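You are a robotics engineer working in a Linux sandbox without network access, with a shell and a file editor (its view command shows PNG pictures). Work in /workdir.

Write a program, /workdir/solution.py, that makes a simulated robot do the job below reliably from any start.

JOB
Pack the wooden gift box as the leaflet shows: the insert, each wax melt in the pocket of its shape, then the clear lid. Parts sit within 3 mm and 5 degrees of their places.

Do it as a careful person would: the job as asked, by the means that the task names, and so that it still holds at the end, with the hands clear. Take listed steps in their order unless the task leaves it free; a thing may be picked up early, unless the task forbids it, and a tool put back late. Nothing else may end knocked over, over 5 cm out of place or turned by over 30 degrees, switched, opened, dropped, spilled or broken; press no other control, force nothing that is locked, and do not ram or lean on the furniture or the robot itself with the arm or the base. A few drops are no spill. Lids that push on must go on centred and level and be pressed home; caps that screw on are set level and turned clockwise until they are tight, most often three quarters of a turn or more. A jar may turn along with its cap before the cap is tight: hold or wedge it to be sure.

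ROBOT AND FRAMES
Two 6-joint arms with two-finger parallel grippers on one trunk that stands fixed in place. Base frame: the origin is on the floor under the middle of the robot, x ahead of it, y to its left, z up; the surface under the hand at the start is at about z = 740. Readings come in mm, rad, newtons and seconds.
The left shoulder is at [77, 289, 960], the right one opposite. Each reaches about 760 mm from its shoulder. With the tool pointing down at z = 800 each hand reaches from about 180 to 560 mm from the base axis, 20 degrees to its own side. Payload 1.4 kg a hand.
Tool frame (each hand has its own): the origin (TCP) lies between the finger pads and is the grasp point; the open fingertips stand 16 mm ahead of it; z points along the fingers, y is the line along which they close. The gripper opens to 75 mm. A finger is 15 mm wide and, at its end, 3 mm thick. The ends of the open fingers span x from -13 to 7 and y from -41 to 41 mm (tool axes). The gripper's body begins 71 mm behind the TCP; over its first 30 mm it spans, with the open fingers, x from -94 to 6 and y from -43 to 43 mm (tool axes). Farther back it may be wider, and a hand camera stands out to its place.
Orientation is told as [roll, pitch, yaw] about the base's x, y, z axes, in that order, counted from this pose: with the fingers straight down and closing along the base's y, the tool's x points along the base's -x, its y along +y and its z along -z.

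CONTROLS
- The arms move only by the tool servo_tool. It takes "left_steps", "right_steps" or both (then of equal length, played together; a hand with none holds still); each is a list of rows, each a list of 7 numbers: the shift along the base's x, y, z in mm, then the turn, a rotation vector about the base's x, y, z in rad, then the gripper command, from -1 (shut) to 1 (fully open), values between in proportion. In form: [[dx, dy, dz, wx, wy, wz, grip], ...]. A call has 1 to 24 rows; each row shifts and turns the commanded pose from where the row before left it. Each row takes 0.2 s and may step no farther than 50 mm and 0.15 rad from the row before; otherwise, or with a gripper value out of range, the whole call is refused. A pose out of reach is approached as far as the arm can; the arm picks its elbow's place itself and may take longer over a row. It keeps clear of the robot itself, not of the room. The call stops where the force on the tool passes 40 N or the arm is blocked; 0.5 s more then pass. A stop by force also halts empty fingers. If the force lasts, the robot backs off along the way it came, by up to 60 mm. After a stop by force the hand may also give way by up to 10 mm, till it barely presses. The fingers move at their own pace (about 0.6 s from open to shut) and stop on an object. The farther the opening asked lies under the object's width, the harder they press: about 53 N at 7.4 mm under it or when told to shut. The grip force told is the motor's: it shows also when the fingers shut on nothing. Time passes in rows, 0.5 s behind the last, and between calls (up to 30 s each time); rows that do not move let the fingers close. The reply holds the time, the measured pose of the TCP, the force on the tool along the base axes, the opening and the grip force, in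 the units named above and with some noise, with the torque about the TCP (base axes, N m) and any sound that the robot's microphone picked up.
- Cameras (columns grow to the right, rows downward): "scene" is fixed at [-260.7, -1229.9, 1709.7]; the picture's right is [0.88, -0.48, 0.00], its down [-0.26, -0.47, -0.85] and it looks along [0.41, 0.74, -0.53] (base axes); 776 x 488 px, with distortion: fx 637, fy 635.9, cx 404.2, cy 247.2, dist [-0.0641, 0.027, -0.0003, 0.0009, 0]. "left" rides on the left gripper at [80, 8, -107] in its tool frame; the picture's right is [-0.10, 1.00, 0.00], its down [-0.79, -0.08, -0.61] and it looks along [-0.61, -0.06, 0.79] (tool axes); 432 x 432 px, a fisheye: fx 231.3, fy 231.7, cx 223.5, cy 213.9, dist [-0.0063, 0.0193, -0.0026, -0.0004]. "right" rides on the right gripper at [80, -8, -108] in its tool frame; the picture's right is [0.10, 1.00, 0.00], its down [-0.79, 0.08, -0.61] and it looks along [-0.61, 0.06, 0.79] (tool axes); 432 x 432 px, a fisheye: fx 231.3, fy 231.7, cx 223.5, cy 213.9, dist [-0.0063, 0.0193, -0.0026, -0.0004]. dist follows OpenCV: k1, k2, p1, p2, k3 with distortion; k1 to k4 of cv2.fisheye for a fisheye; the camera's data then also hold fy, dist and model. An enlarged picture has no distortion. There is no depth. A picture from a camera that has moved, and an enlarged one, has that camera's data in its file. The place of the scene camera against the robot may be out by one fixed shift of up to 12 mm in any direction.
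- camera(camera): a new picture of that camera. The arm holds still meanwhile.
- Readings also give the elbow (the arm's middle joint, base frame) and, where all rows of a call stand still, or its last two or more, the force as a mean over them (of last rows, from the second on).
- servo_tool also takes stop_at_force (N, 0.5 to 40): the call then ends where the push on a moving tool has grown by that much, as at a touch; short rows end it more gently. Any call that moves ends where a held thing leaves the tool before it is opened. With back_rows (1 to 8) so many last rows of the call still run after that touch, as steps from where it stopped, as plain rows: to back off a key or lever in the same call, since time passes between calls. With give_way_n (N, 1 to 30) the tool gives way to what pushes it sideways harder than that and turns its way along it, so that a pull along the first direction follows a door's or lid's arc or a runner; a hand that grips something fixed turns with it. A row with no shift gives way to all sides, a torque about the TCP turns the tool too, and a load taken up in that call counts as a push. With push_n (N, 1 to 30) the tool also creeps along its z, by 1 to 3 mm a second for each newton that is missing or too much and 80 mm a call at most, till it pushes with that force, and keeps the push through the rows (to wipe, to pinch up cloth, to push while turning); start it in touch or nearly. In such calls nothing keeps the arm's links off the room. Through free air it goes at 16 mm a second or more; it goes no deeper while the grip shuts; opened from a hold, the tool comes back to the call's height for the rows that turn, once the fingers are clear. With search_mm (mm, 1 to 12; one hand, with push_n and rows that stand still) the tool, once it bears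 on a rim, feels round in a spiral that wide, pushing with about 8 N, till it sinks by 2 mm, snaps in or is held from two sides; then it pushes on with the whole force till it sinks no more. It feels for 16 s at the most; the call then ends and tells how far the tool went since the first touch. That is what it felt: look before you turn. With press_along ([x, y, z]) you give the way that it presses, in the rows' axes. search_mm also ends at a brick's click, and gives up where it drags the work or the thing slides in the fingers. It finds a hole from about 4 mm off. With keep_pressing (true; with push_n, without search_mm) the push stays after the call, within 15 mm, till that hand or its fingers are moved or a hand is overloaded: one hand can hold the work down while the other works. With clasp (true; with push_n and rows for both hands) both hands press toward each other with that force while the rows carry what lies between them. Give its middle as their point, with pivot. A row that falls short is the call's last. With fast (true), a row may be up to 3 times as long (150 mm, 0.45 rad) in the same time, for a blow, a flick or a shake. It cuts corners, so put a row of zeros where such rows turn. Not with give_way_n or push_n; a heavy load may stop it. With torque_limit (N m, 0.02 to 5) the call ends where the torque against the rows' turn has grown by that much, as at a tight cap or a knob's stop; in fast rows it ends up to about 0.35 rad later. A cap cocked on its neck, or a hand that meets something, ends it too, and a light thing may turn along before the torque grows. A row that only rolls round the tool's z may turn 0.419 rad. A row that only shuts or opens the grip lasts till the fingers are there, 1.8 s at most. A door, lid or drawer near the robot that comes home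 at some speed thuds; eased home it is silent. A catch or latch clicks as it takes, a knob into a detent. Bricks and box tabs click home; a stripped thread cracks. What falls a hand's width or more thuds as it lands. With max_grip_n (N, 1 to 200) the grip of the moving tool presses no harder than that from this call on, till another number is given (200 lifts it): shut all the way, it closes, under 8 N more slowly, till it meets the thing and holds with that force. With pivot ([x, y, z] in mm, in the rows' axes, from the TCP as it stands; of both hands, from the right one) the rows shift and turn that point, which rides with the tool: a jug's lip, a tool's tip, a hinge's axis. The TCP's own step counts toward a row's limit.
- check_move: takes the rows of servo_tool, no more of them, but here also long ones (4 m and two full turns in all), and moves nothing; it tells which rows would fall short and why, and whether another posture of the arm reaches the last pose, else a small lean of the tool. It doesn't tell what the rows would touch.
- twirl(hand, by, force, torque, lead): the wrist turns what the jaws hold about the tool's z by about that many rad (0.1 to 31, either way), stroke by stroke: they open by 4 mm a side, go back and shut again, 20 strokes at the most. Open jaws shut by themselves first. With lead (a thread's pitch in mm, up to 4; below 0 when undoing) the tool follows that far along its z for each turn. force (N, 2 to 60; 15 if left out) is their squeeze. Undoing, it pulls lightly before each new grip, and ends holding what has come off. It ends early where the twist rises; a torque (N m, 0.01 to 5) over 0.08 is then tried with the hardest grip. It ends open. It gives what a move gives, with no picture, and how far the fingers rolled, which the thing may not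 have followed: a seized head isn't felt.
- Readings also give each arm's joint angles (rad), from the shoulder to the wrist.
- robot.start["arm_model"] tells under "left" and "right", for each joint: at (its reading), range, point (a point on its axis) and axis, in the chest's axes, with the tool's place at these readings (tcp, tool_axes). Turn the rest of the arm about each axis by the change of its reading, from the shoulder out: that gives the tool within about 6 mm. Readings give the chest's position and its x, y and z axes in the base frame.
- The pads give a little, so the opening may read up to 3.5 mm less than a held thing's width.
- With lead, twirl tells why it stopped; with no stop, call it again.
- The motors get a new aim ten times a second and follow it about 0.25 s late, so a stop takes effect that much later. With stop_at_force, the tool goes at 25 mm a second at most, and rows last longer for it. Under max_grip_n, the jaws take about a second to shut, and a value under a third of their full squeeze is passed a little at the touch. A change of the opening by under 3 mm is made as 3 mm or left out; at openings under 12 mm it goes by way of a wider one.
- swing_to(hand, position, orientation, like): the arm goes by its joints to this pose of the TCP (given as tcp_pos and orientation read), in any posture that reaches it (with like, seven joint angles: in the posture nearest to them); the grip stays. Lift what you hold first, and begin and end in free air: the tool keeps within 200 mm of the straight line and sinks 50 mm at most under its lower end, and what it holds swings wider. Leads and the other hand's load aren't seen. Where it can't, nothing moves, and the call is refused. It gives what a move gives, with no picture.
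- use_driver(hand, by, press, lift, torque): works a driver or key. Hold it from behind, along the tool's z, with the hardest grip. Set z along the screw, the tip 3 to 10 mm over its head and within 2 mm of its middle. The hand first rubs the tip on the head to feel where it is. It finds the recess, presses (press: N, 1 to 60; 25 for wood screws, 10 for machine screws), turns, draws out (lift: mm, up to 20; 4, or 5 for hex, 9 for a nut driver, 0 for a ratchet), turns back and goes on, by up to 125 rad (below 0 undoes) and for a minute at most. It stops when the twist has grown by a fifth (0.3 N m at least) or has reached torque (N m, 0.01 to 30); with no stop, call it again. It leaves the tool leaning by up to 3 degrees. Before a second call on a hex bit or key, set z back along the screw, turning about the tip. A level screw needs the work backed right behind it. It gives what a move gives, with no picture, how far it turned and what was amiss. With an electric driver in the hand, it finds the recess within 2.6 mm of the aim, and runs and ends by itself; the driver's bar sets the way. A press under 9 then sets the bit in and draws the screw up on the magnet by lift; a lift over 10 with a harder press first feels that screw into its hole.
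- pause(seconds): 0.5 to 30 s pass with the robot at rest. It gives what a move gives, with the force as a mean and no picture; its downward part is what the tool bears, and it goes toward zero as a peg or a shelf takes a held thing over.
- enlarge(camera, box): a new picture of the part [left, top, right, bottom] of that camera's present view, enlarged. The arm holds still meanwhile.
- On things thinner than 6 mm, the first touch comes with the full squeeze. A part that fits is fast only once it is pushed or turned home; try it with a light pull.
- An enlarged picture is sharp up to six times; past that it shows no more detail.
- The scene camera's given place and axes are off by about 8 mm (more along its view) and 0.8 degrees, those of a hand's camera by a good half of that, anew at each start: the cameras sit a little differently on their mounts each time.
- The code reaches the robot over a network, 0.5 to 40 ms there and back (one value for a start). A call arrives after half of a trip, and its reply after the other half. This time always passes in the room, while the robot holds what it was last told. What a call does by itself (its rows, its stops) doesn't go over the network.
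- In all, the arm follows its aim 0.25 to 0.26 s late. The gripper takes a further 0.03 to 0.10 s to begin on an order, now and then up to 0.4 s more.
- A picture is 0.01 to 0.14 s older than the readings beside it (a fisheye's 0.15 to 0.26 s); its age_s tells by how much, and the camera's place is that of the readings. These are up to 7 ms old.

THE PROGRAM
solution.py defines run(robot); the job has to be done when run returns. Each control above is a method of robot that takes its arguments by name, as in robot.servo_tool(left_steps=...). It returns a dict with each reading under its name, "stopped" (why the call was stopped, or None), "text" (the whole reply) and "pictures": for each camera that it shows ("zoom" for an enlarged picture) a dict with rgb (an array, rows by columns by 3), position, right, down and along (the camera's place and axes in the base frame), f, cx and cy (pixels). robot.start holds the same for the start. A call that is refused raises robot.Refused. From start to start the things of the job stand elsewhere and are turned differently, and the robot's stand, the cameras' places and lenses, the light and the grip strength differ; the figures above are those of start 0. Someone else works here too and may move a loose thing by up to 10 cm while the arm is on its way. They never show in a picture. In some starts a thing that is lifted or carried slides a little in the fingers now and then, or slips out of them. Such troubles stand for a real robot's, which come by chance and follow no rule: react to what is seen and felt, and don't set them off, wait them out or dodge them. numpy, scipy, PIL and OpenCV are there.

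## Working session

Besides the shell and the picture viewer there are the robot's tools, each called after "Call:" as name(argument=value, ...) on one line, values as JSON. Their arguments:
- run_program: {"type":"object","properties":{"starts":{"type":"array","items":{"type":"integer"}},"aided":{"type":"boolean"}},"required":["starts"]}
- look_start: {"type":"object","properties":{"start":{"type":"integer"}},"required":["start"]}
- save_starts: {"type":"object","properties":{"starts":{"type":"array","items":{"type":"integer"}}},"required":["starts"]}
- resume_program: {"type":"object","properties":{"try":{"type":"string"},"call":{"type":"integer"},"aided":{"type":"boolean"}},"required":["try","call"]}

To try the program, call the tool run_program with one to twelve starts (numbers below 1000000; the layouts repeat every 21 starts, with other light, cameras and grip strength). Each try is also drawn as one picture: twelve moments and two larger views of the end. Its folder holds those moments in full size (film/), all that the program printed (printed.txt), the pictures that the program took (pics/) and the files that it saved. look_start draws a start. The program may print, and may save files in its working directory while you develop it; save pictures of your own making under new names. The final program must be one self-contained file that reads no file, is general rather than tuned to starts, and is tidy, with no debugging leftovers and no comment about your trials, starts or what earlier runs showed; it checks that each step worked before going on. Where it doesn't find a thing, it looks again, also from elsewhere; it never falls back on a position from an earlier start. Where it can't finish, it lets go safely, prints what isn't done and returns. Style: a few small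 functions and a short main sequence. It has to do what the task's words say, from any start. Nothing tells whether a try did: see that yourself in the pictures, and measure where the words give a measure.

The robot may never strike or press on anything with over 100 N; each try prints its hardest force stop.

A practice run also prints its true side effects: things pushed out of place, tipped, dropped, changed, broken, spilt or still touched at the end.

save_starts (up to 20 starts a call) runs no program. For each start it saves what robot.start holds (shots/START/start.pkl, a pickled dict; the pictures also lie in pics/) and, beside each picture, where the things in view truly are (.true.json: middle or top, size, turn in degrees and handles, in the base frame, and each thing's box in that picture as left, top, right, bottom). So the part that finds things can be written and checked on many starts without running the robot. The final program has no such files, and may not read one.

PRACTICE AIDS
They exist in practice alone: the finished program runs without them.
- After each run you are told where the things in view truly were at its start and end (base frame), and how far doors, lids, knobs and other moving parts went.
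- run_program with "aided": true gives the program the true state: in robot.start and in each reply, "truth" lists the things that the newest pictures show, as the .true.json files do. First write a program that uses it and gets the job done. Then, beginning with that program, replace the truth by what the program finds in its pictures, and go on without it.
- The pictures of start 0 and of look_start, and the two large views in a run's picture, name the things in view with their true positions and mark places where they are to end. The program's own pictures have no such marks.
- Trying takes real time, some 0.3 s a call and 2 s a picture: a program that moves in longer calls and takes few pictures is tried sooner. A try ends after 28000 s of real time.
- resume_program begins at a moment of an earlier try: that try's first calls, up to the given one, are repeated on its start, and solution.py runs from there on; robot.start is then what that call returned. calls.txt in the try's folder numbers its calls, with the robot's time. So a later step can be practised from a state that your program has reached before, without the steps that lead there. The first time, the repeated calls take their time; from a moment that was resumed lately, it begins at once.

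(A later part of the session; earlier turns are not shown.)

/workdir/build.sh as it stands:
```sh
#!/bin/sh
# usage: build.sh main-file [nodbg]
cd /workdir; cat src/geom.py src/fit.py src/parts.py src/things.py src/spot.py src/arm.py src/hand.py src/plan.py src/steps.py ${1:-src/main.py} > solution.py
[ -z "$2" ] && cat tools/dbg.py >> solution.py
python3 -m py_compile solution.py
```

```bash
cd /workdir && ls src tools && wc -l src/*.py && ./build.sh && wc -l solution.py
```

```text
src:
arm.py
fit.py
geom.py
hand.py
main.py
parts.py
plan.py
spot.py
steps.py
things.py

tools:
ba.py
dbg.py
desc.py
ed.py
h.py
mock.py
pocket.py
shape.py
shape2.py
spottest.py
sum.py
   37 src/arm.py
  230 src/fit.py
  100 src/geom.py
  209 src/hand.py
   19 src/main.py
   89 src/parts.py
   95 src/plan.py
   82 src/spot.py
  337 src/steps.py
   90 src/things.py
 1288 total
1363 solution.py
```

```bash
cd /workdir && cat src/geom.py src/fit.py src/parts.py
```

```text
from itertools import product

import cv2
import numpy as np
from scipy.spatial import ConvexHull
from scipy.spatial.transform import Rotation

# ---------------------------------------------------------------- geometry (mm; poses are 4 x 4)


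def unit(v):
    return v / (np.linalg.norm(v, axis=-1, keepdims=True) + 1e-12)


def pose(at=(0, 0, 0), turn=(0, 0, 0)):
    T = np.eye(4)
    T[:3, :3], T[:3, 3] = Rotation.from_rotvec(turn).as_matrix(), at
    return T


def shift(x=0, y=0, z=0):
    return pose((x, y, z))


def spin(x=0, y=0, z=0):
    return pose(turn=np.radians([x, y, z]))


def inv(T):
    return np.linalg.inv(T)


def apply(T, points):
    return np.asarray(points, float) @ T[:3, :3].T + T[:3, 3]


def rotvec(T):
    return Rotation.from_matrix(T[:3, :3]).as_rotvec()


def twist(T):
    return np.r_[rotvec(T), T[:3, 3]]


def angle(T):
    return np.degrees(np.linalg.norm(rotvec(T)))


def yaw_of(T):
    return np.degrees(np.arctan2(T[1, 0], T[0, 0]))


def tilt_of(T):
    return np.degrees(np.arccos(np.clip(T[2, 2], -1, 1)))


def levelled(T, z):
    return shift(*T[:2, 3], z) @ spin(z=yaw_of(T))


def along_sight(eye, T, z):
    """The pose moved along the line from the eye to this height."""
    return shift(*(T[:3, 3] - eye) * (z - T[2, 3]) / (T[2, 3] - eye[2])) @ T


def wrap(degrees, period=360):
    return (degrees + period / 2) % period - period / 2


def at_height(points, z):
    return np.c_[points, np.full(len(points), z)]


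def rectangle(x, y):
    return np.array([[x, -y], [x, y], [-x, y], [-x, -y]], float)


def regular(n, *radii, start=90):
    a = np.radians(start + np.arange(n * len(radii)) * 360 / (n * len(radii)))
    return np.c_[np.cos(a), np.sin(a)] * np.tile(radii, n)[:, None]


def mirrored(half):
    """The outline whose right half is given from the bottom up."""
    return np.array(list(half) + [(-x, y) for x, y in half[::-1] if x], float)


def outward(outline):
    return unit(np.roll(outline, -1, 0) - outline) @ [[0, -1], [1, 0]]


def encloses(outline, points):
    a, b = outline - points[:, None], np.roll(outline, -1, 0) - points[:, None]
    return np.abs(np.arctan2(a[..., 0] * b[..., 1] - a[..., 1] * b[..., 0], (a * b).sum(-1)).sum(1)) > 3


def grown(outline, by):
    n = outward(outline)
    m = np.roll(n, 1, 0)
    return outline + by * (n + m) / (1 + (n * m).sum(1))[:, None]


# ---------------------------------------------------------------- edge models and fitting them to a picture


class Model:
    """The edges of a part. A row holds both ends, both faces' normals, the rounding and a colour step."""

    def __init__(self):
        self.edges, self.walls, self.tops = np.zeros((0, 17)), np.zeros((0, 6)), []

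    def add(self, a, b, first, second, rounding=0, step=(0, 0, 0), crease=0):
        """Step: the colour change on entering the first face. Crease: the weight where both faces show, below 0 if concave."""
        parts = [np.broadcast_to(v, (len(a), k)) for v, k in zip((a, b, first, second, rounding, step, crease), (3, 3, 3, 3, 1, 3, 1))]
        self.edges = np.r_[self.edges, np.concatenate(parts, 1)]

    def ring(self, outline, z, first, second, **rest):
        """Level edges; the faces are given by their slope, 0 facing up, 90 outward and -90 inward."""
        n = at_height(outward(outline), 0)
        faces = [n * np.sin(s) + [0, 0, np.cos(s)] for s in np.radians([first, second])]
        a = at_height(outline, z)
        self.add(a, np.roll(a, -1, 0), *faces, **rest)

    def line(self, points, out, step, rounding=0, weight=1):
        """A border that always shows. Without a way out it is one side of a wire."""
        points = np.array(points, float)
        self.add(points[:-1], points[1:], out, 0, rounding, step, weight)

    def wall(self, outline, low, high):
        self.walls = np.r_[self.walls, np.c_[outline, np.roll(outline, -1, 0), np.tile([low, high], (len(outline), 1))]]

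    def block(self, outline, low, high, rounding, step, crease=1, foot=True):
        core, n = grown(outline, -rounding), at_height(outward(outline), 0)
        self.ring(core, high - rounding, 0, 90, rounding=rounding, step=step, crease=crease)
        if foot:
            self.ring(core, low + rounding, 90, 180, rounding=rounding, step=step)
        convex = np.cross(np.roll(n, 1, 0), n)[:, 2] > 0
        self.add(at_height(core, low + 2)[convex], at_height(core, high - 2)[convex], n[convex], np.roll(n, 1, 0)[convex], rounding, step)
        self.wall(core, low + rounding, high - rounding)
        self.tops.append((core, high - rounding))

    def joined(self, other, T, shown=True):
        """This model together with another that stands level at pose T. If that isn't shown, it only hides edges."""
        model, flat = Model(), lambda points: points @ T[:2, :2].T + T[:2, 3]
        edges = other.edges[:None if shown else 0].copy()
        for k in (0, 3, 6, 9):
            edges[:, k:k + 3] = edges[:, k:k + 3] @ T[:3, :3].T + T[:3, 3] * (k < 6)
        walls = np.c_[flat(other.walls[:, :2]), flat(other.walls[:, 2:4]), other.walls[:, 4:] + T[2, 3]]
        model.edges, model.walls = np.r_[self.edges, edges], np.r_[self.walls, walls]
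        model.tops = self.tops + [(flat(outline), z + T[2, 3]) for outline, z in other.tops]
        return model

    def covers(self, points, eye, own=False):
        """Whether a top face lies between each point and the eye. The model's own points may lie in a pocket of that face."""
        hidden = np.zeros(len(points), bool)
        for outline, z in self.tops:
            share = (z - points[:, 2:]) / (eye[2] - points[:, 2:])
            behind = (np.abs(share[:, 0] - 0.5) < 0.5) & encloses(outline, (points + share * (eye - points))[:, :2])
            hidden |= behind & ~(own & encloses(outline, points[:, :2]))
        return hidden

    def hides(self, points, eye):
        """Whether a wall stands between each point and the eye."""
        if not len(self.walls):
            return np.zeros(len(points), bool)
        ray = eye - points
        side, off = self.walls[:, 2:4] - self.walls[:, :2], self.walls[:, :2] - points[:, None, :2]
        det = ray[:, :1] * side[:, 1] - ray[:, 1:2] * side[:, 0] + 1e-9
        along = (off[..., 0] * side[:, 1] - off[..., 1] * side[:, 0]) / det
        across = (off[..., 0] * ray[:, 1:2] - off[..., 1] * ray[:, :1]) / det
        z = points[:, 2:] + along * ray[:, 2:]
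        far = along * np.linalg.norm(ray, axis=1)[:, None] > 0.7
        return (far & (along < 1) & (across >= 0) & (across <= 1) & (z > self.walls[:, 4]) & (z < self.walls[:, 5])).any(1)

    def outline_at(self, index, share, eye):
        """Points of the edges as the eye sees them, the way out of the first face, and their weights."""
        e = self.edges[index]
        point, run = e[:, :3] + share[:, None] * (e[:, 3:6] - e[:, :3]), unit(e[:, 3:6] - e[:, :3])
        sight, first, second = unit(eye - point), e[:, 6:9], e[:, 9:12]
        a, b = (first * sight).sum(1), (second * sight).sum(1)
        both = (a > 0) & (b > 0)
        out = unit(np.cross(run, sight))
        hint = np.where(both[:, None], (second - first) * np.where(e[:, 16:] < 0, -1, 1), first + second)
        out[(out * hint).sum(1) < 0] *= -1
        point = point + e[:, 12:13] * np.where(both[:, None], unit(first + second), out)
        weight = np.where(both, np.abs(e[:, 16]) * (np.minimum(a, b) > 0.1), (e[:, 16] >= 0) * (np.maximum(a, b) > 0))
        return point, out, np.where(second.any(1), weight, e[:, 16]), both


class View:
    """An undistorted picture with the pose of its camera."""

    def __init__(self, picture, camera):
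        self.rgb = picture["rgb"].astype(np.float32)
        self.f, self.centre = picture["f"], np.array([picture["cx"], picture["cy"]])
        self.camera, self.size = camera, np.array(self.rgb.shape[1::-1])
        self.blocked = cv2.morphologyEx((self.rgb.max(2) < 10).astype(np.uint8), cv2.MORPH_OPEN, np.ones((11, 11), np.uint8))
        self.blurred = {}

    def pixels(self, points):
        p = apply(inv(self.camera), points)
        return self.f * p[..., :2] / np.maximum(p[..., 2:], 1) + self.centre

    def scale(self, T):
        """Pixels to a mm at this pose."""
        return self.f / np.linalg.norm(T[:3, 3] - self.camera[:3, 3])

    def rays(self, pixels):
        p = (np.atleast_2d(pixels) - self.centre) / self.f
        return unit(at_height(p, 1)) @ self.camera[:3, :3].T

    def colours(self, pixels, blur=0.7):
        if blur not in self.blurred:
            self.blurred[blur] = cv2.GaussianBlur(self.rgb, (0, 0), blur)
        pixels = pixels.astype(np.float32)
        return cv2.remap(self.blurred[blur], pixels[..., 0], pixels[..., 1], cv2.INTER_LINEAR, borderMode=cv2.BORDER_REPLICATE)

    def shows(self, pixels, margin=4):
        x, y = np.clip(np.round(pixels), 0, self.size - 1).astype(int).T
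        return ((pixels > margin) & (pixels < self.size - margin)).all(1) & (self.blocked[y, x] == 0)


def samples(view, model, T, others=(), spacing=5):
    """Visible points along the model's edges: where they lie, their pixels and normals, and what to expect there."""
    e, eye = model.edges, apply(inv(T), view.camera[:3, 3])
    ends = np.clip([view.pixels(apply(T, e[:, k:k + 3])) for k in (0, 3)], -3000, 3000)
    count = np.round(np.linalg.norm(ends[1] - ends[0], axis=1) / spacing).astype(int).clip(1, 200)
    index = np.repeat(np.arange(len(e)), count)
    share = (np.arange(len(index)) - np.repeat(np.cumsum(count) - count, count) + 0.5) / count[index]
    point, out, weight, both = model.outline_at(index, share, eye)
    world = apply(T, point)
    pixel = view.pixels(world)
    keep = (weight > 0) & view.shows(pixel) & (apply(inv(view.camera), world)[:, 2] > 20)
    keep[keep] = ~(model.hides(point[keep], eye) | model.covers(point[keep], eye, True))
    for other, U in others:
        ray = apply(inv(U), world[keep]), apply(inv(U), view.camera[:3, 3])
        keep[keep] = ~(other.hides(*ray) | other.covers(*ray))
    index, share, point, out, weight, both, pixel = (v[keep] for v in (index, share, point, out, weight, both, pixel))
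    weight = weight * 25 / (9 + np.bincount(index, minlength=1)[index])  # the errors along one edge aren't independent
    normal = unit(view.pixels(apply(T, point + 0.1 * unit(e[index, 3:6] - e[index, :3]))) - pixel) @ [[0, -1], [1, 0]]
    normal *= np.sign(((view.pixels(apply(T, point + 0.1 * out)) - pixel) * normal).sum(1))[:, None]
    return dict(index=index, share=share, point=point, pixel=pixel, normal=normal, weight=weight, step=unit(e[index, 13:16]), both=both)


def response(change, step):
    """The strength of a colour change across an edge; nothing where it goes against the expected step."""
    size, agree = np.linalg.norm(change, axis=-1), -(change * step).sum(-1)
    return np.where(np.abs(step).sum(-1) > 0, np.minimum(size, 2 * agree).clip(0), size)


def find_edges(view, s, reach):
    """For each sample, how far off the picture's edge lies (pixels) and how much that can be trusted."""
    blur, stride = (0.7, 0.5) if reach < 8 else (1.2, 1) if reach < 16 else (2.5, 2)
    t = np.arange(-np.ceil(reach) - 3 * stride, np.ceil(reach) + 3.1 * stride, stride)
    line = s["pixel"][:, None] + t[:, None] * s["normal"][:, None]
    along = (s["normal"] @ [[0, -1], [1, 0]])[:, None]
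    profile = sum(view.colours(line + k * along, blur) for k in (-1.5, 0, 1.5)) / 3
    strength = response(np.gradient(profile, t, axis=1), s["step"][:, None])
    mid = strength[:, 1:-1]
    peak = (mid >= strength[:, :-2]) & (mid > strength[:, 2:])
    best = (peak * np.sqrt(mid) * np.exp(-(t[1:-1] / reach) ** 2)).argmax(1)
    row = np.arange(len(best))
    a, b, c = (strength[row, best + k] for k in range(3))
    offset = t[best + 1] + (t[1] - t[0]) * np.clip(0.5 * (a - c) / (a - 2 * b + c - 1e-6), -1, 1)
    contrast = b * max(1, blur) / (profile.mean((1, 2)) + 30)
    return offset, peak[row, best] * np.clip(contrast / 0.03 - 0.3, 0, 1)


def fit(view, model, T, centre, doubt, others, first):
    """Refine the pose T, which is expected at centre with this covariance, seeking edges first pixels wide and then ever closer.

    Gives the share of edges found, the pose and its covariance."""
    prior, last = inv(doubt), max(2, view.scale(T) / 3)
    for reach in [*np.geomspace(first, last, int(np.log(first / last) * 2.6) + 2), last]:
        s = samples(view, model, T, others)
        if len(s["point"]) < 12:
            return 0, T, doubt
        offset, trust = find_edges(view, s, reach)
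        aim = s["pixel"] + offset[:, None] * s["normal"]
        for _ in range(4):
            C = inv(view.camera) @ T
            p = apply(C, s["point"])
            miss = ((aim - view.pixels(apply(T, s["point"]))) * s["normal"]).sum(1)
            slope = np.c_[s["normal"], -(s["normal"] * p[:, :2]).sum(1) / p[:, 2]] * view.f / p[:, 2:] @ C[:3, :3]
            J = np.c_[np.cross(s["point"], slope), slope]
            w = s["weight"] * trust / (1 + (3 * miss / reach) ** 2) ** 2 / reach ** 2
            left = inv(J.T * w @ J + prior)
            move = left @ (J.T * w @ miss - prior @ twist(inv(centre) @ T))
            T = T @ pose(move[3:], move[:3])
    return np.average((trust > 0.3) & (np.abs(miss) < 0.65 * last), weights=s["weight"]), T, left


def spread(degrees, mm):
    return np.diag(np.r_[np.radians(degrees), mm] ** 2)


def slide(view, model, poses, off, others=()):
    """The poses, each slid in its own plane by up to off mm to where it matches best; the best of them first."""
    scale = view.scale(poses[0])
    blur = max(1.5, round(off * scale / 20))
    view.colours(np.zeros((1, 1, 2)), blur)
    image = view.blurred[blur]
    level = (image.mean(2, keepdims=True) + 30) / blur
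    dy, dx = (g / level * (view.blocked == 0)[..., None] for g in np.gradient(image, axis=(0, 1)))
    span = np.linspace(-off, off, 2 * int(off * scale / blur / 1.2) + 1)
    moves = at_height(np.stack(np.meshgrid(span, span), -1).reshape(-1, 2), 0)
    ranked = []
    for T in poses:
        s = samples(view, model, T, others, 9)
        s = {k: v[::len(v) // 250 + 1] for k, v in s.items()}
        if len(s["point"]) < 12:
            continue
        pixels = view.pixels(apply(T, s["point"]) + (moves @ T[:3, :3].T)[:, None])
        x, y = np.clip(np.round(pixels), 0, view.size - 1).astype(int).transpose(2, 0, 1)
        change = dx[y, x] * s["normal"][:, :1] + dy[y, x] * s["normal"][:, 1:]
        score = np.minimum(response(change, s["step"]), 0.12) @ s["weight"] / s["weight"].sum()
        ranked.append((score.max(), T @ shift(*moves[score.argmax()])))
    return [T for _, T in sorted(ranked, key=lambda entry: -entry[0])]


def locate(view, model, poses, off, others, prior):
    """The best fit at the first pose or near any of them; prior gives the centre and covariance for a fit that begins at a pose."""
    def best(starts, first):
        return max((fit(view, model, T, *prior(T), others, first) for T in starts), key=lambda result: result[0])

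    first = max(8, 2.5 * view.scale(poses[0]))
    result = best([poses[0], *slide(view, model, poses, off, others)[:3 if off > 6 else 1]], first)
    if 0.4 < result[0] < 0.85:
        result = max(result, best([result[1] @ shift(*step) for step in regular(5, 1.4)], first / 2), key=lambda result: result[0])
    return result


# ---------------------------------------------------------------- the parts (each has its origin in the middle of its foot)

TABLE = 740
BRIGHT, DARK, WOOD, GOLD, RED = (1, 1, 1), (-1, -1, -1), (1, 0, -1), (1, 0.7, -1.7), (2, -1.3, -0.7)
FLOOR, RIM = 6, 18  # heights of the box
PLATE, POCKET, RIB = 12, 4, 28  # heights of the insert
MELT = 22
LID, BOW = 38.1, 54  # heights of the lid
POCKETS = {  # in the leaflet's order: place in the insert, outline, colour of the melt
    "star": ((62, 32), regular(5, 22.2, 12.95), (225, 195, 30)),
    "hexagon": ((0, 32), regular(6, 20.62, start=0), (215, 130, 45)),
    "heart": ((-62, 32), mirrored([(0, -19.3), (12.8, -6.6), (19.05, 4), (17.4, 12.7), (9.65, 17.1), (4, 15.3), (0, 11.6)]), (225, 130, 170)),
    "triangle": ((62, -32), mirrored([(16.7, -13.7), (20.29, -7.32), (3.8, 21.26)]), (150, 100, 215)),
    "square": ((0, -32), rectangle(17.52, 17.52), (100, 170, 100)),
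    "drop": ((-62, -32), mirrored([(4.57, -18.81), (12.15, -13.65), (15.49, -5.13), (13.47, 3.69), (0, 23.69)]), (100, 160, 225)),
}
TURNS = {"star": 5, "hexagon": 6, "triangle": 3, "square": 4}  # ways round in which a melt fits


def melt_outline(name):
    if name == "square":
        return mirrored([(14, -16.5), (16.5, -14), (16.5, 14), (14, 16.5)])
    return regular(5, 21, 12.15) if name == "star" else grown(POCKETS[name][1], -1)


def melt_model(name):
    model, colour = Model(), np.array(POCKETS[name][2], float)
    model.block(melt_outline(name), 0, MELT, 1.1, colour - colour.mean(), 0.4)
    return model


def insert_model(boxed=False):
    model = Model()
    model.block(rectangle(95, 61.9), 0, PLATE, 0.5, BRIGHT, 0.5, foot=False)
    if not boxed:
        model.ring(rectangle(95, 62), 1, 90, 180, step=BRIGHT)
    model.block(rectangle(40, 2), PLATE - 1, RIB, 1, (0, 0, 0), 0, foot=False)
    for place, outline, _ in POCKETS.values():
        low, high = outline + place, grown(outline, 0.88) + place
        model.ring(high, PLATE, 0, -54, step=BRIGHT, crease=0.4)
        model.ring(low, PLATE - 1.25, -54, -90, step=BRIGHT, crease=1)
        model.ring(low, POCKET + 0.15, -90, 0, step=BRIGHT, crease=-0.6)
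        model.wall(low, POCKET, PLATE - 1)
        model.wall(high, PLATE - 1, PLATE)
    return model


def box_model():
    model, base = Model(), rectangle(106, 73)
    model.block(base, 0, FLOOR - 0.3, 0.3, WOOD, 0)
    model.tops.clear()
    model.ring(grown(base, -3.9), RIM - 2, 45, 90, step=WOOD, crease=1)
    model.ring(grown(base, -5.9), RIM, 0, 45, step=WOOD)
    model.ring(grown(base, -9.9), RIM - 1.5, -45, -90, step=WOOD, crease=1)
    model.ring(grown(base, -9.9), FLOOR, -90, 0, crease=-0.3)
    rim, n = grown(base, -3.9), at_height(outward(base), 0)
    model.add(at_height(rim, FLOOR + 1), at_height(rim, RIM - 2), n, np.roll(n, 1, 0), step=WOOD)
    for inset, high in ((3.9, RIM - 2), (5.9, RIM), (8.4, RIM), (9.9, RIM - 1.5)):
        model.wall(grown(base, -inset), 0, high)
    return model


def lid_model():
    model, band = Model(), at_height(rectangle(104.8, 71.7)[[0, 1, 2, 3, 0]], 2.8)
    model.line(band, 0, GOLD, 0.95)
    model.line(band[::-1], 0, GOLD, 0.95)
    loop = np.array([(11.1, -9.3), (29.6, -14.8), (37, -13.9), (37, 13.9), (29.6, 14.8), (11.1, 9.3)])
    for x in (1, -1):
        model.block(loop * x, 39.7, 50.5, 1.5, RED, 0.3)
        model.wall(np.array([(105 * x, -7), (105 * x, 7)]), 0, LID - 1)
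        model.line([(106.1 * x, -5, LID), (106.1 * x, 5, LID)], (x, 0, 0), RED)
        for y in (1, -1):
            model.line([(42 * x, 5.95 * y, LID), (106.1 * x, 5.95 * y, LID), (106.1 * x, 5.95 * y, 2)], (0, y, 0), RED)
    model.tops.append((rectangle(106, 6.5), LID - 0.5))
    return model


FINGER = np.array([(-22.9, 0, -6), (-4.85, 0, 16), (6.3, 0, 16), (7, 2.65, 16), (5.9, 6.5, -4), (6.7, 10.8, -20)])  # tool frame


def fingers_model(gap):
    model = Model()
    for side in (1, -1):
        points = (FINGER + [0, gap / 2, 0]) * [1, side, 1]
        for k, out in enumerate([(0, -side, 0), (0, -side, 0), (1, 0, 1), (0, side, 0), (0, side, 0)]):
            model.line(points[k:k + 2], out, DARK)
    return model
```

```bash
cd /workdir && cat src/things.py src/spot.py src/arm.py src/hand.py
```

```text
LEANS = range(0, 51, 3)


class Thing:
    """A part of the job. Its pose is kept relative to its holder: a hand, another thing or the table (None).

    A loose thing isn't known to lie level at its usual height."""

    def __init__(self, name, model, solids, turns, pinches=(), base=None, place=None, depth=0, squeeze=25):
        self.name, self.model, self.solids = name, model, solids
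        self.turns = [spin(z=k * 360 / turns) for k in range(turns)]
        self.base, self.place, self.depth, self.squeeze = base, place, depth, squeeze
        self.grips = [(finger_pose(tip, heading + flip, lean), width)
                      for tip, heading, width in pinches for flip in (0, 180) for lean in LEANS]
        self.outline, self.height = solids[0]
        self.large = np.abs(self.outline).max() > 50
        self.holder, self.local, self.lost, self.loose = None, shift(450, 0, TABLE), True, False
        self.rounds, self.failures, self.tried = 0, 0, np.zeros((2, len(self.grips) // len(LEANS)))

    @property
    def pose(self):
        return self.holder.pose @ self.local if self.holder else self.local

    @pose.setter
    def pose(self, T):
        self.local = inv(self.holder.pose) @ T if self.holder else T

    def pass_to(self, holder):
        T, self.holder = self.pose, holder
        self.pose = T

    def corners(self):
        return apply(self.pose, np.r_[at_height(self.outline, 0), at_height(self.outline, self.height)])

    def rim(self):
        """Points round the foot, in the thing's own frame."""
        ends = at_height(self.outline, 0)
        return np.concatenate(np.linspace(ends, np.roll(ends, -1, 0), 10 if self.large else 2, endpoint=False))

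    def distances(self, points):
        """For each solid, how far the points lie outside it."""
        p = apply(inv(self.pose), points)
        return [np.maximum((p[..., :2] @ outward(outline).T - (outline * outward(outline)).sum(1)).max(-1), p[..., 2] - top)
                for outline, top in self.solids]

    def goal(self):
        """The nearest of the poses in which the thing is packed."""
        return min((self.base.pose @ self.place @ turn for turn in self.turns), key=lambda T: angle(inv(T) @ self.pose))

    def misfit(self):
        """How far the worst corner is off sideways, and the lowest and highest corner's height over its place."""
        corners = at_height(self.outline, 0)
        off = apply(inv(self.goal()) @ self.pose, corners) - corners
        return np.linalg.norm(off[:, :2], axis=1).max(), off[:, 2].min(), off[:, 2].max()

    def sits(self, degrees):
        aside, _, high = self.misfit()
        return aside < (5 if self.large else 3.2) and high < 2.8 and abs(yaw_of(inv(self.goal()) @ self.pose)) < degrees


def finger_pose(tip, heading, lean):
    """The tool's pose for pads centred over the tip point and reaching down to it."""
    rise = 7 * np.cos(np.radians(lean)) + 7.5 * np.sin(np.radians(lean))
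    return shift(*tip) @ shift(z=rise) @ spin(z=heading) @ spin(y=-lean) @ DOWN @ shift(1, 0, -9)


def stable_pinches(hull, z):
    """Ways to pinch a convex outline between one of its flats and what lies across from it."""
    for a, b, n in zip(hull, np.roll(hull, -1, 0), outward(hull)):
        depth, along = (a - hull) @ n, unit(b - a)
        across = hull[depth > depth.max() - 0.4].mean(0)
        if (b - a) @ along > 7 and a @ along + 1 < across @ along < b @ along - 1:
            yield (*(across + n * depth.max() / 2), z), np.degrees(np.arctan2(along[1], along[0])), depth.max()


def make_things():
    box = Thing("box", box_model(), [(rectangle(106, 73), RIM)], 2)
    by_rib, by_pockets = ((0, 0, PLATE + 3), 0, 4), ((-33, -36, POCKET + 0.8), 90, 31)
    insert = Thing("insert", insert_model(), [(rectangle(95, 62), PLATE), (rectangle(40, 2), RIB)], 1,
                   [by_rib, by_pockets], box, shift(z=FLOOR), RIM - FLOOR, 50)
    melts = []
    for name, (place, _, _) in POCKETS.items():
        hull = melt_outline(name)[ConvexHull(melt_outline(name)).vertices]
        melts.append(Thing(name, melt_model(name), [(hull, MELT)], TURNS.get(name, 1), stable_pinches(hull, 10.5),
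                           insert, shift(*place, POCKET), PLATE - POCKET))
    lid = Thing("lid", lid_model(), [(rectangle(106, 73), LID), (rectangle(38, 15), BOW)], 2,
                [((0, 0, LID + 3), 0, 18)], box, shift(z=FLOOR), RIM - FLOOR, 40)
    return box, insert, melts, lid


# ---------------------------------------------------------------- spotting things by colour and size

SHADES = {  # hue, its tolerance, least and most saturation
    "box": (27, 14, 0.33, 1), "lid": (350, 14, 0.36, 1), "star": (49, 12, 0.4, 1), "hexagon": (28, 9, 0.45, 1),
    "heart": (338, 18, 0.2, 0.65), "triangle": (268, 28, 0.22, 1), "square": (122, 38, 0.18, 1), "drop": (210, 14, 0.32, 1),
}
CELL = 4
GRID = np.stack(np.meshgrid(np.arange(140, 780, CELL), np.arange(-620, 620, CELL)), -1)
ATTITUDES = Rotation.from_euler("ZXZ", [(way, tilt, yaw - way) for tilt in range(0, 91, 10) for yaw in range(0, 360, 10)
                                        for way in np.linspace(0, 360, 1 + int(35 * np.sin(np.radians(tilt))), endpoint=False)],
                                degrees=True).as_matrix()


def stencil(thing, yaw):
    """Weights for the top view: above 0 where the thing shows its colour, below 0 round it and in its pockets."""
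    def drawn(outlines):
        image = np.zeros((2 * half + 1,) * 2, np.uint8)
        for outline in outlines:
            corners = apply(spin(z=yaw), at_height(grown(outline, -2), 0))[:, :2] / CELL + half
            cv2.fillPoly(image, [np.round(corners * 16).astype(np.int32)], 1, shift=4)
        return image

    half = int(np.linalg.norm(thing.outline, axis=1).max() / CELL) + 5
    inside = drawn([rectangle(106, 6), rectangle(38, 12)] if thing.name == "lid" else [thing.outline])
    near, far = (cv2.dilate(inside, cv2.getStructuringElement(cv2.MORPH_ELLIPSE, (k, k))) for k in (5, 11))
    holes = drawn([regular(8, 14) + place for place, _, _ in POCKETS.values() if thing.name == "insert"])
    bright, dark = inside - holes, far - near + 4 * holes
    return (bright / bright.sum() - dark / dark.sum()).astype(np.float32)


def likeness(colours, thing, seen):
    """How well each colour suits the thing. The insert is told by being lighter than what is round it."""
    if thing.name == "insert":
        light = np.log(colours.min(2) + 10)
        return np.where(seen, light, np.median(light[seen])) * 1.4
    hue, saturation, value = cv2.cvtColor(colours / 255, cv2.COLOR_RGB2HSV).transpose(2, 0, 1)
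    shade, tolerance, pale, strong = SHADES[thing.name]
    return seen & (np.abs(wrap(hue - shade)) <= tolerance) & (saturation >= pale) & (saturation <= strong) & (value > 0.1)


def likely_poses(view, thing):
    """The few poses on the table at which the picture's colours suit the thing best."""
    pixels = view.pixels(np.dstack([GRID, np.full(GRID.shape[:2], TABLE + thing.height * (1 if thing.large else 0.6))]))
    seen = view.shows(pixels.reshape(-1, 2)).reshape(GRID.shape[:2]) & (np.linalg.norm(GRID - view.camera[:2, 3], axis=-1) < 420)
    top_view = likeness(view.colours(pixels), thing, seen).astype(np.float32)
    yaws = range(0, 180, 5) if thing.large else [0]
    scores = np.array([cv2.filter2D(top_view, -1, stencil(thing, yaw)) for yaw in yaws])
    for _ in range(3):
        k, row, column = np.unravel_index(scores.argmax(), scores.shape)
        if scores[k, row, column] > 0.4:
            yield shift(*GRID[row, column], TABLE) @ spin(z=yaws[k])
        scores[:, np.linalg.norm(GRID - GRID[row, column], axis=-1) < (80 if thing.large else 30)] = 0


def fallen_poses(view, thing):
    """Poses to try for a thing that may lie anyhow near the line of sight to its present pose."""
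    eye = view.camera[:3, 3]
    if thing.large:
        return [along_sight(eye, thing.pose, TABLE + z) @ spin(*tilt, yaw) for z in (2, 11, 20, 29)
                for tilt in [(0, 0), *regular(4, 7)] for yaw in (0, 180, -4, 4, 176, 184)]
    patches = cv2.morphologyEx(likeness(cv2.blur(view.rgb, (3, 3)), thing, view.blocked == 0).astype(np.uint8), cv2.MORPH_OPEN, np.ones((7, 7)))
    borders = cv2.findContours(patches, cv2.RETR_EXTERNAL, cv2.CHAIN_APPROX_SIMPLE)[0]
    return outline_poses(eye, view.rays(max(borders, key=cv2.contourArea)[:, 0]), thing) if borders else [thing.pose]


def outline_poses(eye, rays, melt):
    """The poses in which the melt best fills a bundle of rays. Outlines are compared by how far they reach in each direction."""
    axis = unit(rays.min(0) + rays.max(0))
    across = unit(np.cross(axis, [0, 1, 0]))
    ways, distance = regular(24, 1) @ [across, np.cross(axis, across)], (TABLE + 22 - eye[2]) / axis[2]
    corners = np.concatenate([at_height(grown(melt.outline, -0.4), z * (MELT / 2 - 0.4)) for z in (-1, 1)])
    points = corners @ ATTITUDES.transpose(0, 2, 1) + distance * axis
    seen, expected = ((p @ ways.T / (p @ axis)[..., None]).max(-2) for p in (rays, points))
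    centred = np.eye(24) - ways @ ways.T / 12
    scale = (seen.mean() / expected.mean(1))[:, None]
    middles = eye + unit(axis + (seen - scale * expected) @ ways / 12) * distance / scale
    misses = ((seen - scale * expected) @ centred).std(1) * distance + (np.abs(middles[:, 2] - TABLE - 25) - 25).clip(0) / 20
    poses = np.tile(np.eye(4), (len(misses), 1, 1))
    poses[:, :3, :3], poses[:, :3, 3] = ATTITUDES, middles
    return list(poses[np.argsort(misses)[:40]] @ shift(z=-MELT / 2))


# ---------------------------------------------------------------- the arms

SIDE = {"left": 1, "right": -1}
UPPER, FORE, WRIST, HAND, CRANK = 264, np.hypot(245, 60), 74, 166.3, 44
DOWN = spin(y=180)


def tool_pose(side, q):
    """Joints: base, shoulder, elbow, wrist pitch, wrist yaw, roll."""
    q = np.degrees(q)
    return (shift(60, 300 * SIDE[side], 960) @ spin(z=q[0]) @ shift(20) @ spin(y=q[1]) @ shift(z=UPPER) @ spin(y=q[2] - 90)
            @ shift(245, 0, 60) @ spin(y=q[3]) @ shift(WRIST) @ spin(z=q[4]) @ spin(x=q[5]) @ shift(HAND, 0, -CRANK) @ spin(y=90))


def joints(side, T):
    """The joints for tool poses (any number of them), and how far the arm is stretched."""
    x, z = T[..., :3, 0], T[..., :3, 2]
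    w = T[..., :3, 3] - HAND * z - CRANK * x - [60, 300 * SIDE[side], 960]
    base = np.arctan2(w[..., 1], w[..., 0])
    c, s = np.cos(base), np.sin(base)
    pitch = np.arctan2(-z[..., 2], z[..., 0] * c + z[..., 1] * s)
    yaw = np.arcsin(np.clip(z[..., 1] * c - z[..., 0] * s, -1, 1))
    under = -np.stack([np.sin(pitch) * c, np.sin(pitch) * s, np.cos(pitch)], -1)
    roll = np.arctan2((x * np.cross(z, under)).sum(-1), (x * under).sum(-1))
    out, up = np.hypot(w[..., 0], w[..., 1]) - 20 - WRIST * np.cos(pitch), w[..., 2] + WRIST * np.sin(pitch)
    stretch = np.hypot(out, up)
    shoulder = np.arctan2(out, up) - np.arccos(np.clip((UPPER ** 2 + stretch ** 2 - FORE ** 2) / (2 * UPPER * stretch), -1, 1))
    elbow = np.arccos(np.clip((stretch ** 2 - UPPER ** 2 - FORE ** 2) / (2 * UPPER * FORE), -1, 1)) + np.arctan2(60, 245)
    return np.stack([base, shoulder, elbow, pitch - shoulder - elbow + np.pi / 2, yaw, roll], -1), stretch


def jacobian(side, q, local):
    """How each joint turns and shifts a pose that rides on the tool, in that pose's own axes."""
    T = tool_pose(side, q) @ local
    return np.array([twist(inv(T) @ tool_pose(side, q + d) @ local) for d in np.eye(6) * 1e-4]).T / 1e-4


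STOPS = np.array([[-2.1, -0.7, 0.36, -1.52, -1.52, -2.04], [2.1, 2.04, 3, 1.52, 1.52, 2.04]])
LIMITS = STOPS + [[0.07], [-0.07]]
REACH = 505
FRICTION = np.array([4.5, 20, 10, 18, 14, 12]) / 1000  # how far each joint trails its command (rad)
SAG = np.array([0, 0, -9, 2, 0, 2]) / 1000
BACKLASH = np.array([3.5, 2, 3, 3.5, 4, 4]) / 1000
SLIP = np.array([1.5, 3, 3.5, 3, 2, 2]) / 1000  # scatter of where each joint stops
DOUBT = np.diag([10, 15, 20, 40, 30, 45]) ** 2 / 1e6  # of the joints' offsets
LEVEL = [0, 1, 5]  # tilts and height in a twist
FINE = np.array([1, 1.2, 1.8, 2.5, 3, 5]) / 1000  # joint errors that aren't worth a move


def camera_pose(picture):
    T = shift(*picture["position"])
    T[:3, :3] = Rotation.from_matrix(np.c_[picture["right"], picture["down"], picture["along"]]).as_matrix()
    return T


def hand_points(gap):
    """Points on the fingers (first left, then right), the gripper's body and its camera, in the tool frame."""
    finger = np.array([(6.5, 0, 16), (-5, 0, 16), (6.5, 3, 16), (-5, 3, 16), (6.5, 5, 6), (-13, 4, 6), (6.5, 7, -4), (-22, 0, -4),
                       (6.5, 11, -20), (-35, 6, -20), (6.5, 0, -71), (6.5, 32, -71), (-40, 32, -71), (-80, 0, -71)]) + [0, gap / 2, 0]
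    body = [(x, y, -71) for x in (6, -94) for y in (-60, 60)]
    camera = [(x, y, z) for x in (68, 92) for y in (-20, 20) for z in (-95, -119)]
    return finger, finger * [1, -1, 1], np.array(body, float), np.array(camera, float)


class Stopped(Exception):
    """A step went wrong and has to be begun again."""


class Hand:
    """An arm and its camera. The pose is that of the motors, corrected for joint offsets and backlash."""

    def __init__(self, robot, side):
        self.robot, self.side, self.lens = robot, side, robot.start["pictures"][side]
        self.aim, self.gap, self.grip = self.reading(robot.start), robot.start[side + "_finger_gap"], 1
        self.mount = inv(self.aim) @ camera_pose(self.lens)
        self.motors, self.play, self.offsets = joints(side, self.aim)[0], np.zeros(6), np.zeros(6)
        self.sag, self.friction, self.doubt = SAG, FRICTION, DOUBT

    def reading(self, reply):
        T = shift(*reply[self.side + "_tcp_pos"])
        T[:3, :3] = Rotation.from_euler("xyz", reply[self.side + "_orientation"]).as_matrix()
        return T @ DOWN

    def note(self, reply):
        q, sign = reply[self.side + "_joint angles"], SIDE[self.side]
        motors = np.array([-sign * q[0], q[1], q[3], q[4], sign * (q[5] - np.pi / 2), -sign * q[6]])
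        self.play, self.motors = np.clip(self.play + motors - self.motors, -BACKLASH, BACKLASH), motors
        self.gap = reply[self.side + "_finger_gap"]

    @property
    def links(self):
        return self.motors - self.play + self.offsets

    @property
    def pose(self):
        return tool_pose(self.side, self.links)

    def send(self, poses, **options):
        """Command the poses, one a row."""
        for k in range(0, len(poses), 18):
            rows = []
            for goal in poses[k:k + 18]:
                step, self.aim = np.r_[goal[:3, 3] - self.aim[:3, 3], rotvec(goal @ inv(self.aim))], goal
                count = int(max(np.linalg.norm(step[:3]) / 49, np.linalg.norm(step[3:]) / 0.148)) + 1
                rows += [[*(step / count).tolist(), self.grip]] * count
            for j in range(0, len(rows), 24):
                reply = self.robot.servo_tool(**{self.side + "_steps": rows[j:j + 24]}, **options)
                self.note(reply)
                if reply["stopped"]:
                    self.aim = self.reading(reply)
                    raise Stopped(reply["stopped"])
                if "out of reach" in reply["text"]:
                    self.stay(reply)
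                    break

    def stay(self, reply):
        """After a row that fell short the commanded pose isn't known: set it to where the tool is."""
        self.aim = self.reading(reply)
        position, orientation, like = (list(reply[f"{self.side}_{key}"]) for key in ("tcp_pos", "orientation", "joint angles"))
        self.note(self.robot.swing_to(hand=self.side, position=position, orientation=orientation, like=like))

    def follow(self, path, learn=False):
        """Go through the joint angles, with each joint's command leading by its friction and backlash."""
        change = path[-1] - self.links
        turn = np.sign(change) * (np.abs(change) > FINE)
        motors = np.where(turn, path - self.offsets + turn * BACKLASH, self.motors)
        lead = self.sag + turn * self.friction
        self.send([tool_pose(self.side, np.clip(q + lead, *STOPS)) for q in [*motors, motors[-1], motors[-1]]])
        if learn:
            short = np.abs(turn) * (motors[-1] - self.motors)
            self.sag = np.clip(self.sag + 0.3 * short, SAG - FRICTION, SAG + FRICTION)
            self.friction = np.clip(self.friction + 0.25 * turn * short, 0.7 * FRICTION, 1.4 * FRICTION)

    def move(self, goal, step=20, straight=True, learn=False):
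        self.follow(way(self.side, self.pose, goal, step, straight), learn)

    def correction(self, goal, part):
        """The change of the fewest joints that brings the held part to the goal, and how much nearer than by the shoulder alone."""
        radius = np.abs(part.outline).max()
        weights = np.array([10 + radius / 3, 10 + radius / 3, radius, 1, 1, 3])
        J, need = jacobian(self.side, self.links, part.local) * weights[:, None], twist(inv(part.pose) @ goal) * weights
        across = J - np.outer(unit(J[:, 1]), unit(J[:, 1]) @ J)
        choices = np.array([moving for moving in product((0, 1), repeat=6) if moving[1]])
        changes = np.linalg.pinv(J * choices[:, None]) @ need
        left = ((need - changes @ J.T) ** 2).sum(1)
        best = 1 + (left + choices @ ((across * SLIP) ** 2).sum(0) + (changes ** 2).sum(1) * 150)[1:].argmin()
        return changes[best], np.sqrt(max(0, left[0] - left[best]))

    def swoop(self, change, down, learn=False):
        """Change the joints, and the shoulder so much more that the tool ends this far down."""
        lever = np.linalg.norm(self.pose[:2, 3] - [60, 300 * SIDE[self.side]]) - 20
        change = change + np.eye(6)[1] * down / lever
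        self.follow(self.links + np.linspace(0, 1, int(np.abs(change).max() / 0.008) + 3)[:, None] * change, learn)

    def settle(self, goal, within=0.7, tries=5):
        for _ in range(tries):
            self.move(goal, 6, learn=True)
            off = inv(goal) @ self.pose
            if np.linalg.norm(off[:3, 3]) < within and angle(off) < 0.7:
                break

    def rise(self, by, step=6):
        self.move(shift(z=by) @ self.pose, step)

    def is_empty(self):
        self.send([self.aim] * 4)
        return self.gap < 2

    def open(self, gap):
        self.grip = float(np.clip(gap / 37.5 - 1, -1, 1))
        self.send([self.aim] * 2)

    def shut(self, force):
        self.grip = -1
        self.send([self.aim] * 6, max_grip_n=force)

    def view(self, picture):
        """The picture as taken from the camera's present pose, with the gripper marked as blocking it."""
        view = View(picture, self.pose @ self.mount)
        for points in hand_points(self.gap - 1.5)[:3]:
            cv2.fillConvexPoly(view.blocked, cv2.convexHull(view.pixels(apply(self.pose, points)).round().astype(np.int32)), 1)
        view.blocked = cv2.dilate(view.blocked, np.ones((5, 5), np.uint8))
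        return view

    def wide(self):
        """The fisheye's picture, undistorted."""
        picture, f = self.robot.camera(camera=self.side)["pictures"][self.side], 230
        lens = np.array([[picture["f"], 0, picture["cx"]], [0, picture["fy"], picture["cy"]], [0, 0, 1]])
        flat = np.array([[f, 0, 1.5 * f], [0, f, 1.3 * f], [0, 0, 1]])
        maps = cv2.fisheye.initUndistortRectifyMap(lens, np.array(picture["dist"], float), np.eye(3), flat, (3 * f, int(1.7 * f)), cv2.CV_32FC1)
        return self.view(dict(rgb=cv2.remap(picture["rgb"], *maps, cv2.INTER_CUBIC), f=f, cx=1.5 * f, cy=1.3 * f))

    def zoom(self, middle, size):
        """An enlarged picture of a square window, given in focal lengths."""
        ends = np.array([(-size / 2, 0), (size / 2, 0)]) + middle
        pixels = self.lens["f"] * np.arctan(np.linalg.norm(ends, axis=1))[:, None] * unit(ends) + [self.lens["cx"], self.lens["cy"]]
        (left, right), row = pixels[:, 0].clip(0, 431), pixels[:, 1].mean().clip(10, 420)
        reply = self.robot.enlarge(camera=self.side, box=[int(v) for v in (left, row - 10, right, row + 10)])
        return self.view(reply["pictures"]["zoom"])

    def look(self, points, margin=0.06):
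        """A picture that covers the points as far as the lens allows."""
        p = apply(inv(self.pose @ self.mount), points)
        p = np.clip(p[:, :2] / np.maximum(p[:, 2:], 20), [-1.4, -1.2], [1.4, 0.4])
        size = np.ptp(p, axis=0).max() + 2 * margin
        return self.wide() if size > 1.55 else self.zoom((p.min(0) + p.max(0)) / 2, max(size, 0.3))

    def find_fingers(self):
        """Measure where the camera sits from the fingertips in its picture."""
        view, model = self.zoom((0, -0.1), 0.95), fingers_model(self.gap)
        view.blocked[:] = 0
        T = slide(view, model, [self.pose @ shift(z=z) for z in range(-12, 13, 2)], 9)[0]
        T = shift(*T[:3, 3] - self.pose[:3, 3]) @ self.pose
        found, T, _ = fit(view, model, T, T, spread([0.02] * 3, [4] * 3), (), 8)
        if found > 0.5:
            self.mount = inv(T) @ view.camera
        return found > 0.5

    def sway(self, T):
        """How the joints' offsets show in the tilt and height of a thing that lies level, and the covariance of these."""
        J = jacobian(self.side, self.links, inv(self.pose) @ T)[LEVEL]
        return J, J @ (self.doubt + np.eye(6) * 0.003 ** 2) @ J.T + np.diag([0.006, 0.006, 1]) ** 2

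    def calibrate(self, seen, left, height):
        """Correct the offsets by a thing that lies level at this height, seen with this covariance; gives its corrected pose."""
        relative, level = inv(self.pose) @ seen, levelled(seen, height)
        J, before = self.sway(level)
        doubt = self.doubt + np.eye(6) * 0.003 ** 2
        gain = doubt @ J.T @ inv(before)
        self.offsets = self.offsets - gain @ twist(inv(level) @ seen)[LEVEL]
        self.doubt = doubt - gain @ (before - left[np.ix_(LEVEL, LEVEL)]) @ gain.T
        return self.pose @ relative


def way(side, A, B, step, straight):
    """Joint angles from pose A to pose B that start and end gently: along a straight line, or joint by joint."""
    a, b = joints(side, np.array([A, B]))[0]
    turn = np.linalg.norm(rotvec(B @ inv(A))) if straight else np.abs(b - a) @ [1, 0, 0, 0, 1, 1] + abs((b - a)[1:4].sum())
    count = int(max(np.linalg.norm((B - A)[:3, 3]) / step, turn / 0.08, np.abs(b - a).max() / 0.12)) + 1
    shares = (1 - np.cos(np.linspace(0, np.pi, count + 1))) / 2
    if not straight:
        return a + shares[:, None] * (b - a)
    poses = [pose(A[:3, 3] + s * (B - A)[:3, 3], s * rotvec(B @ inv(A))) @ pose(turn=rotvec(A)) for s in shares]
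    return joints(side, np.array(poses))[0]
```

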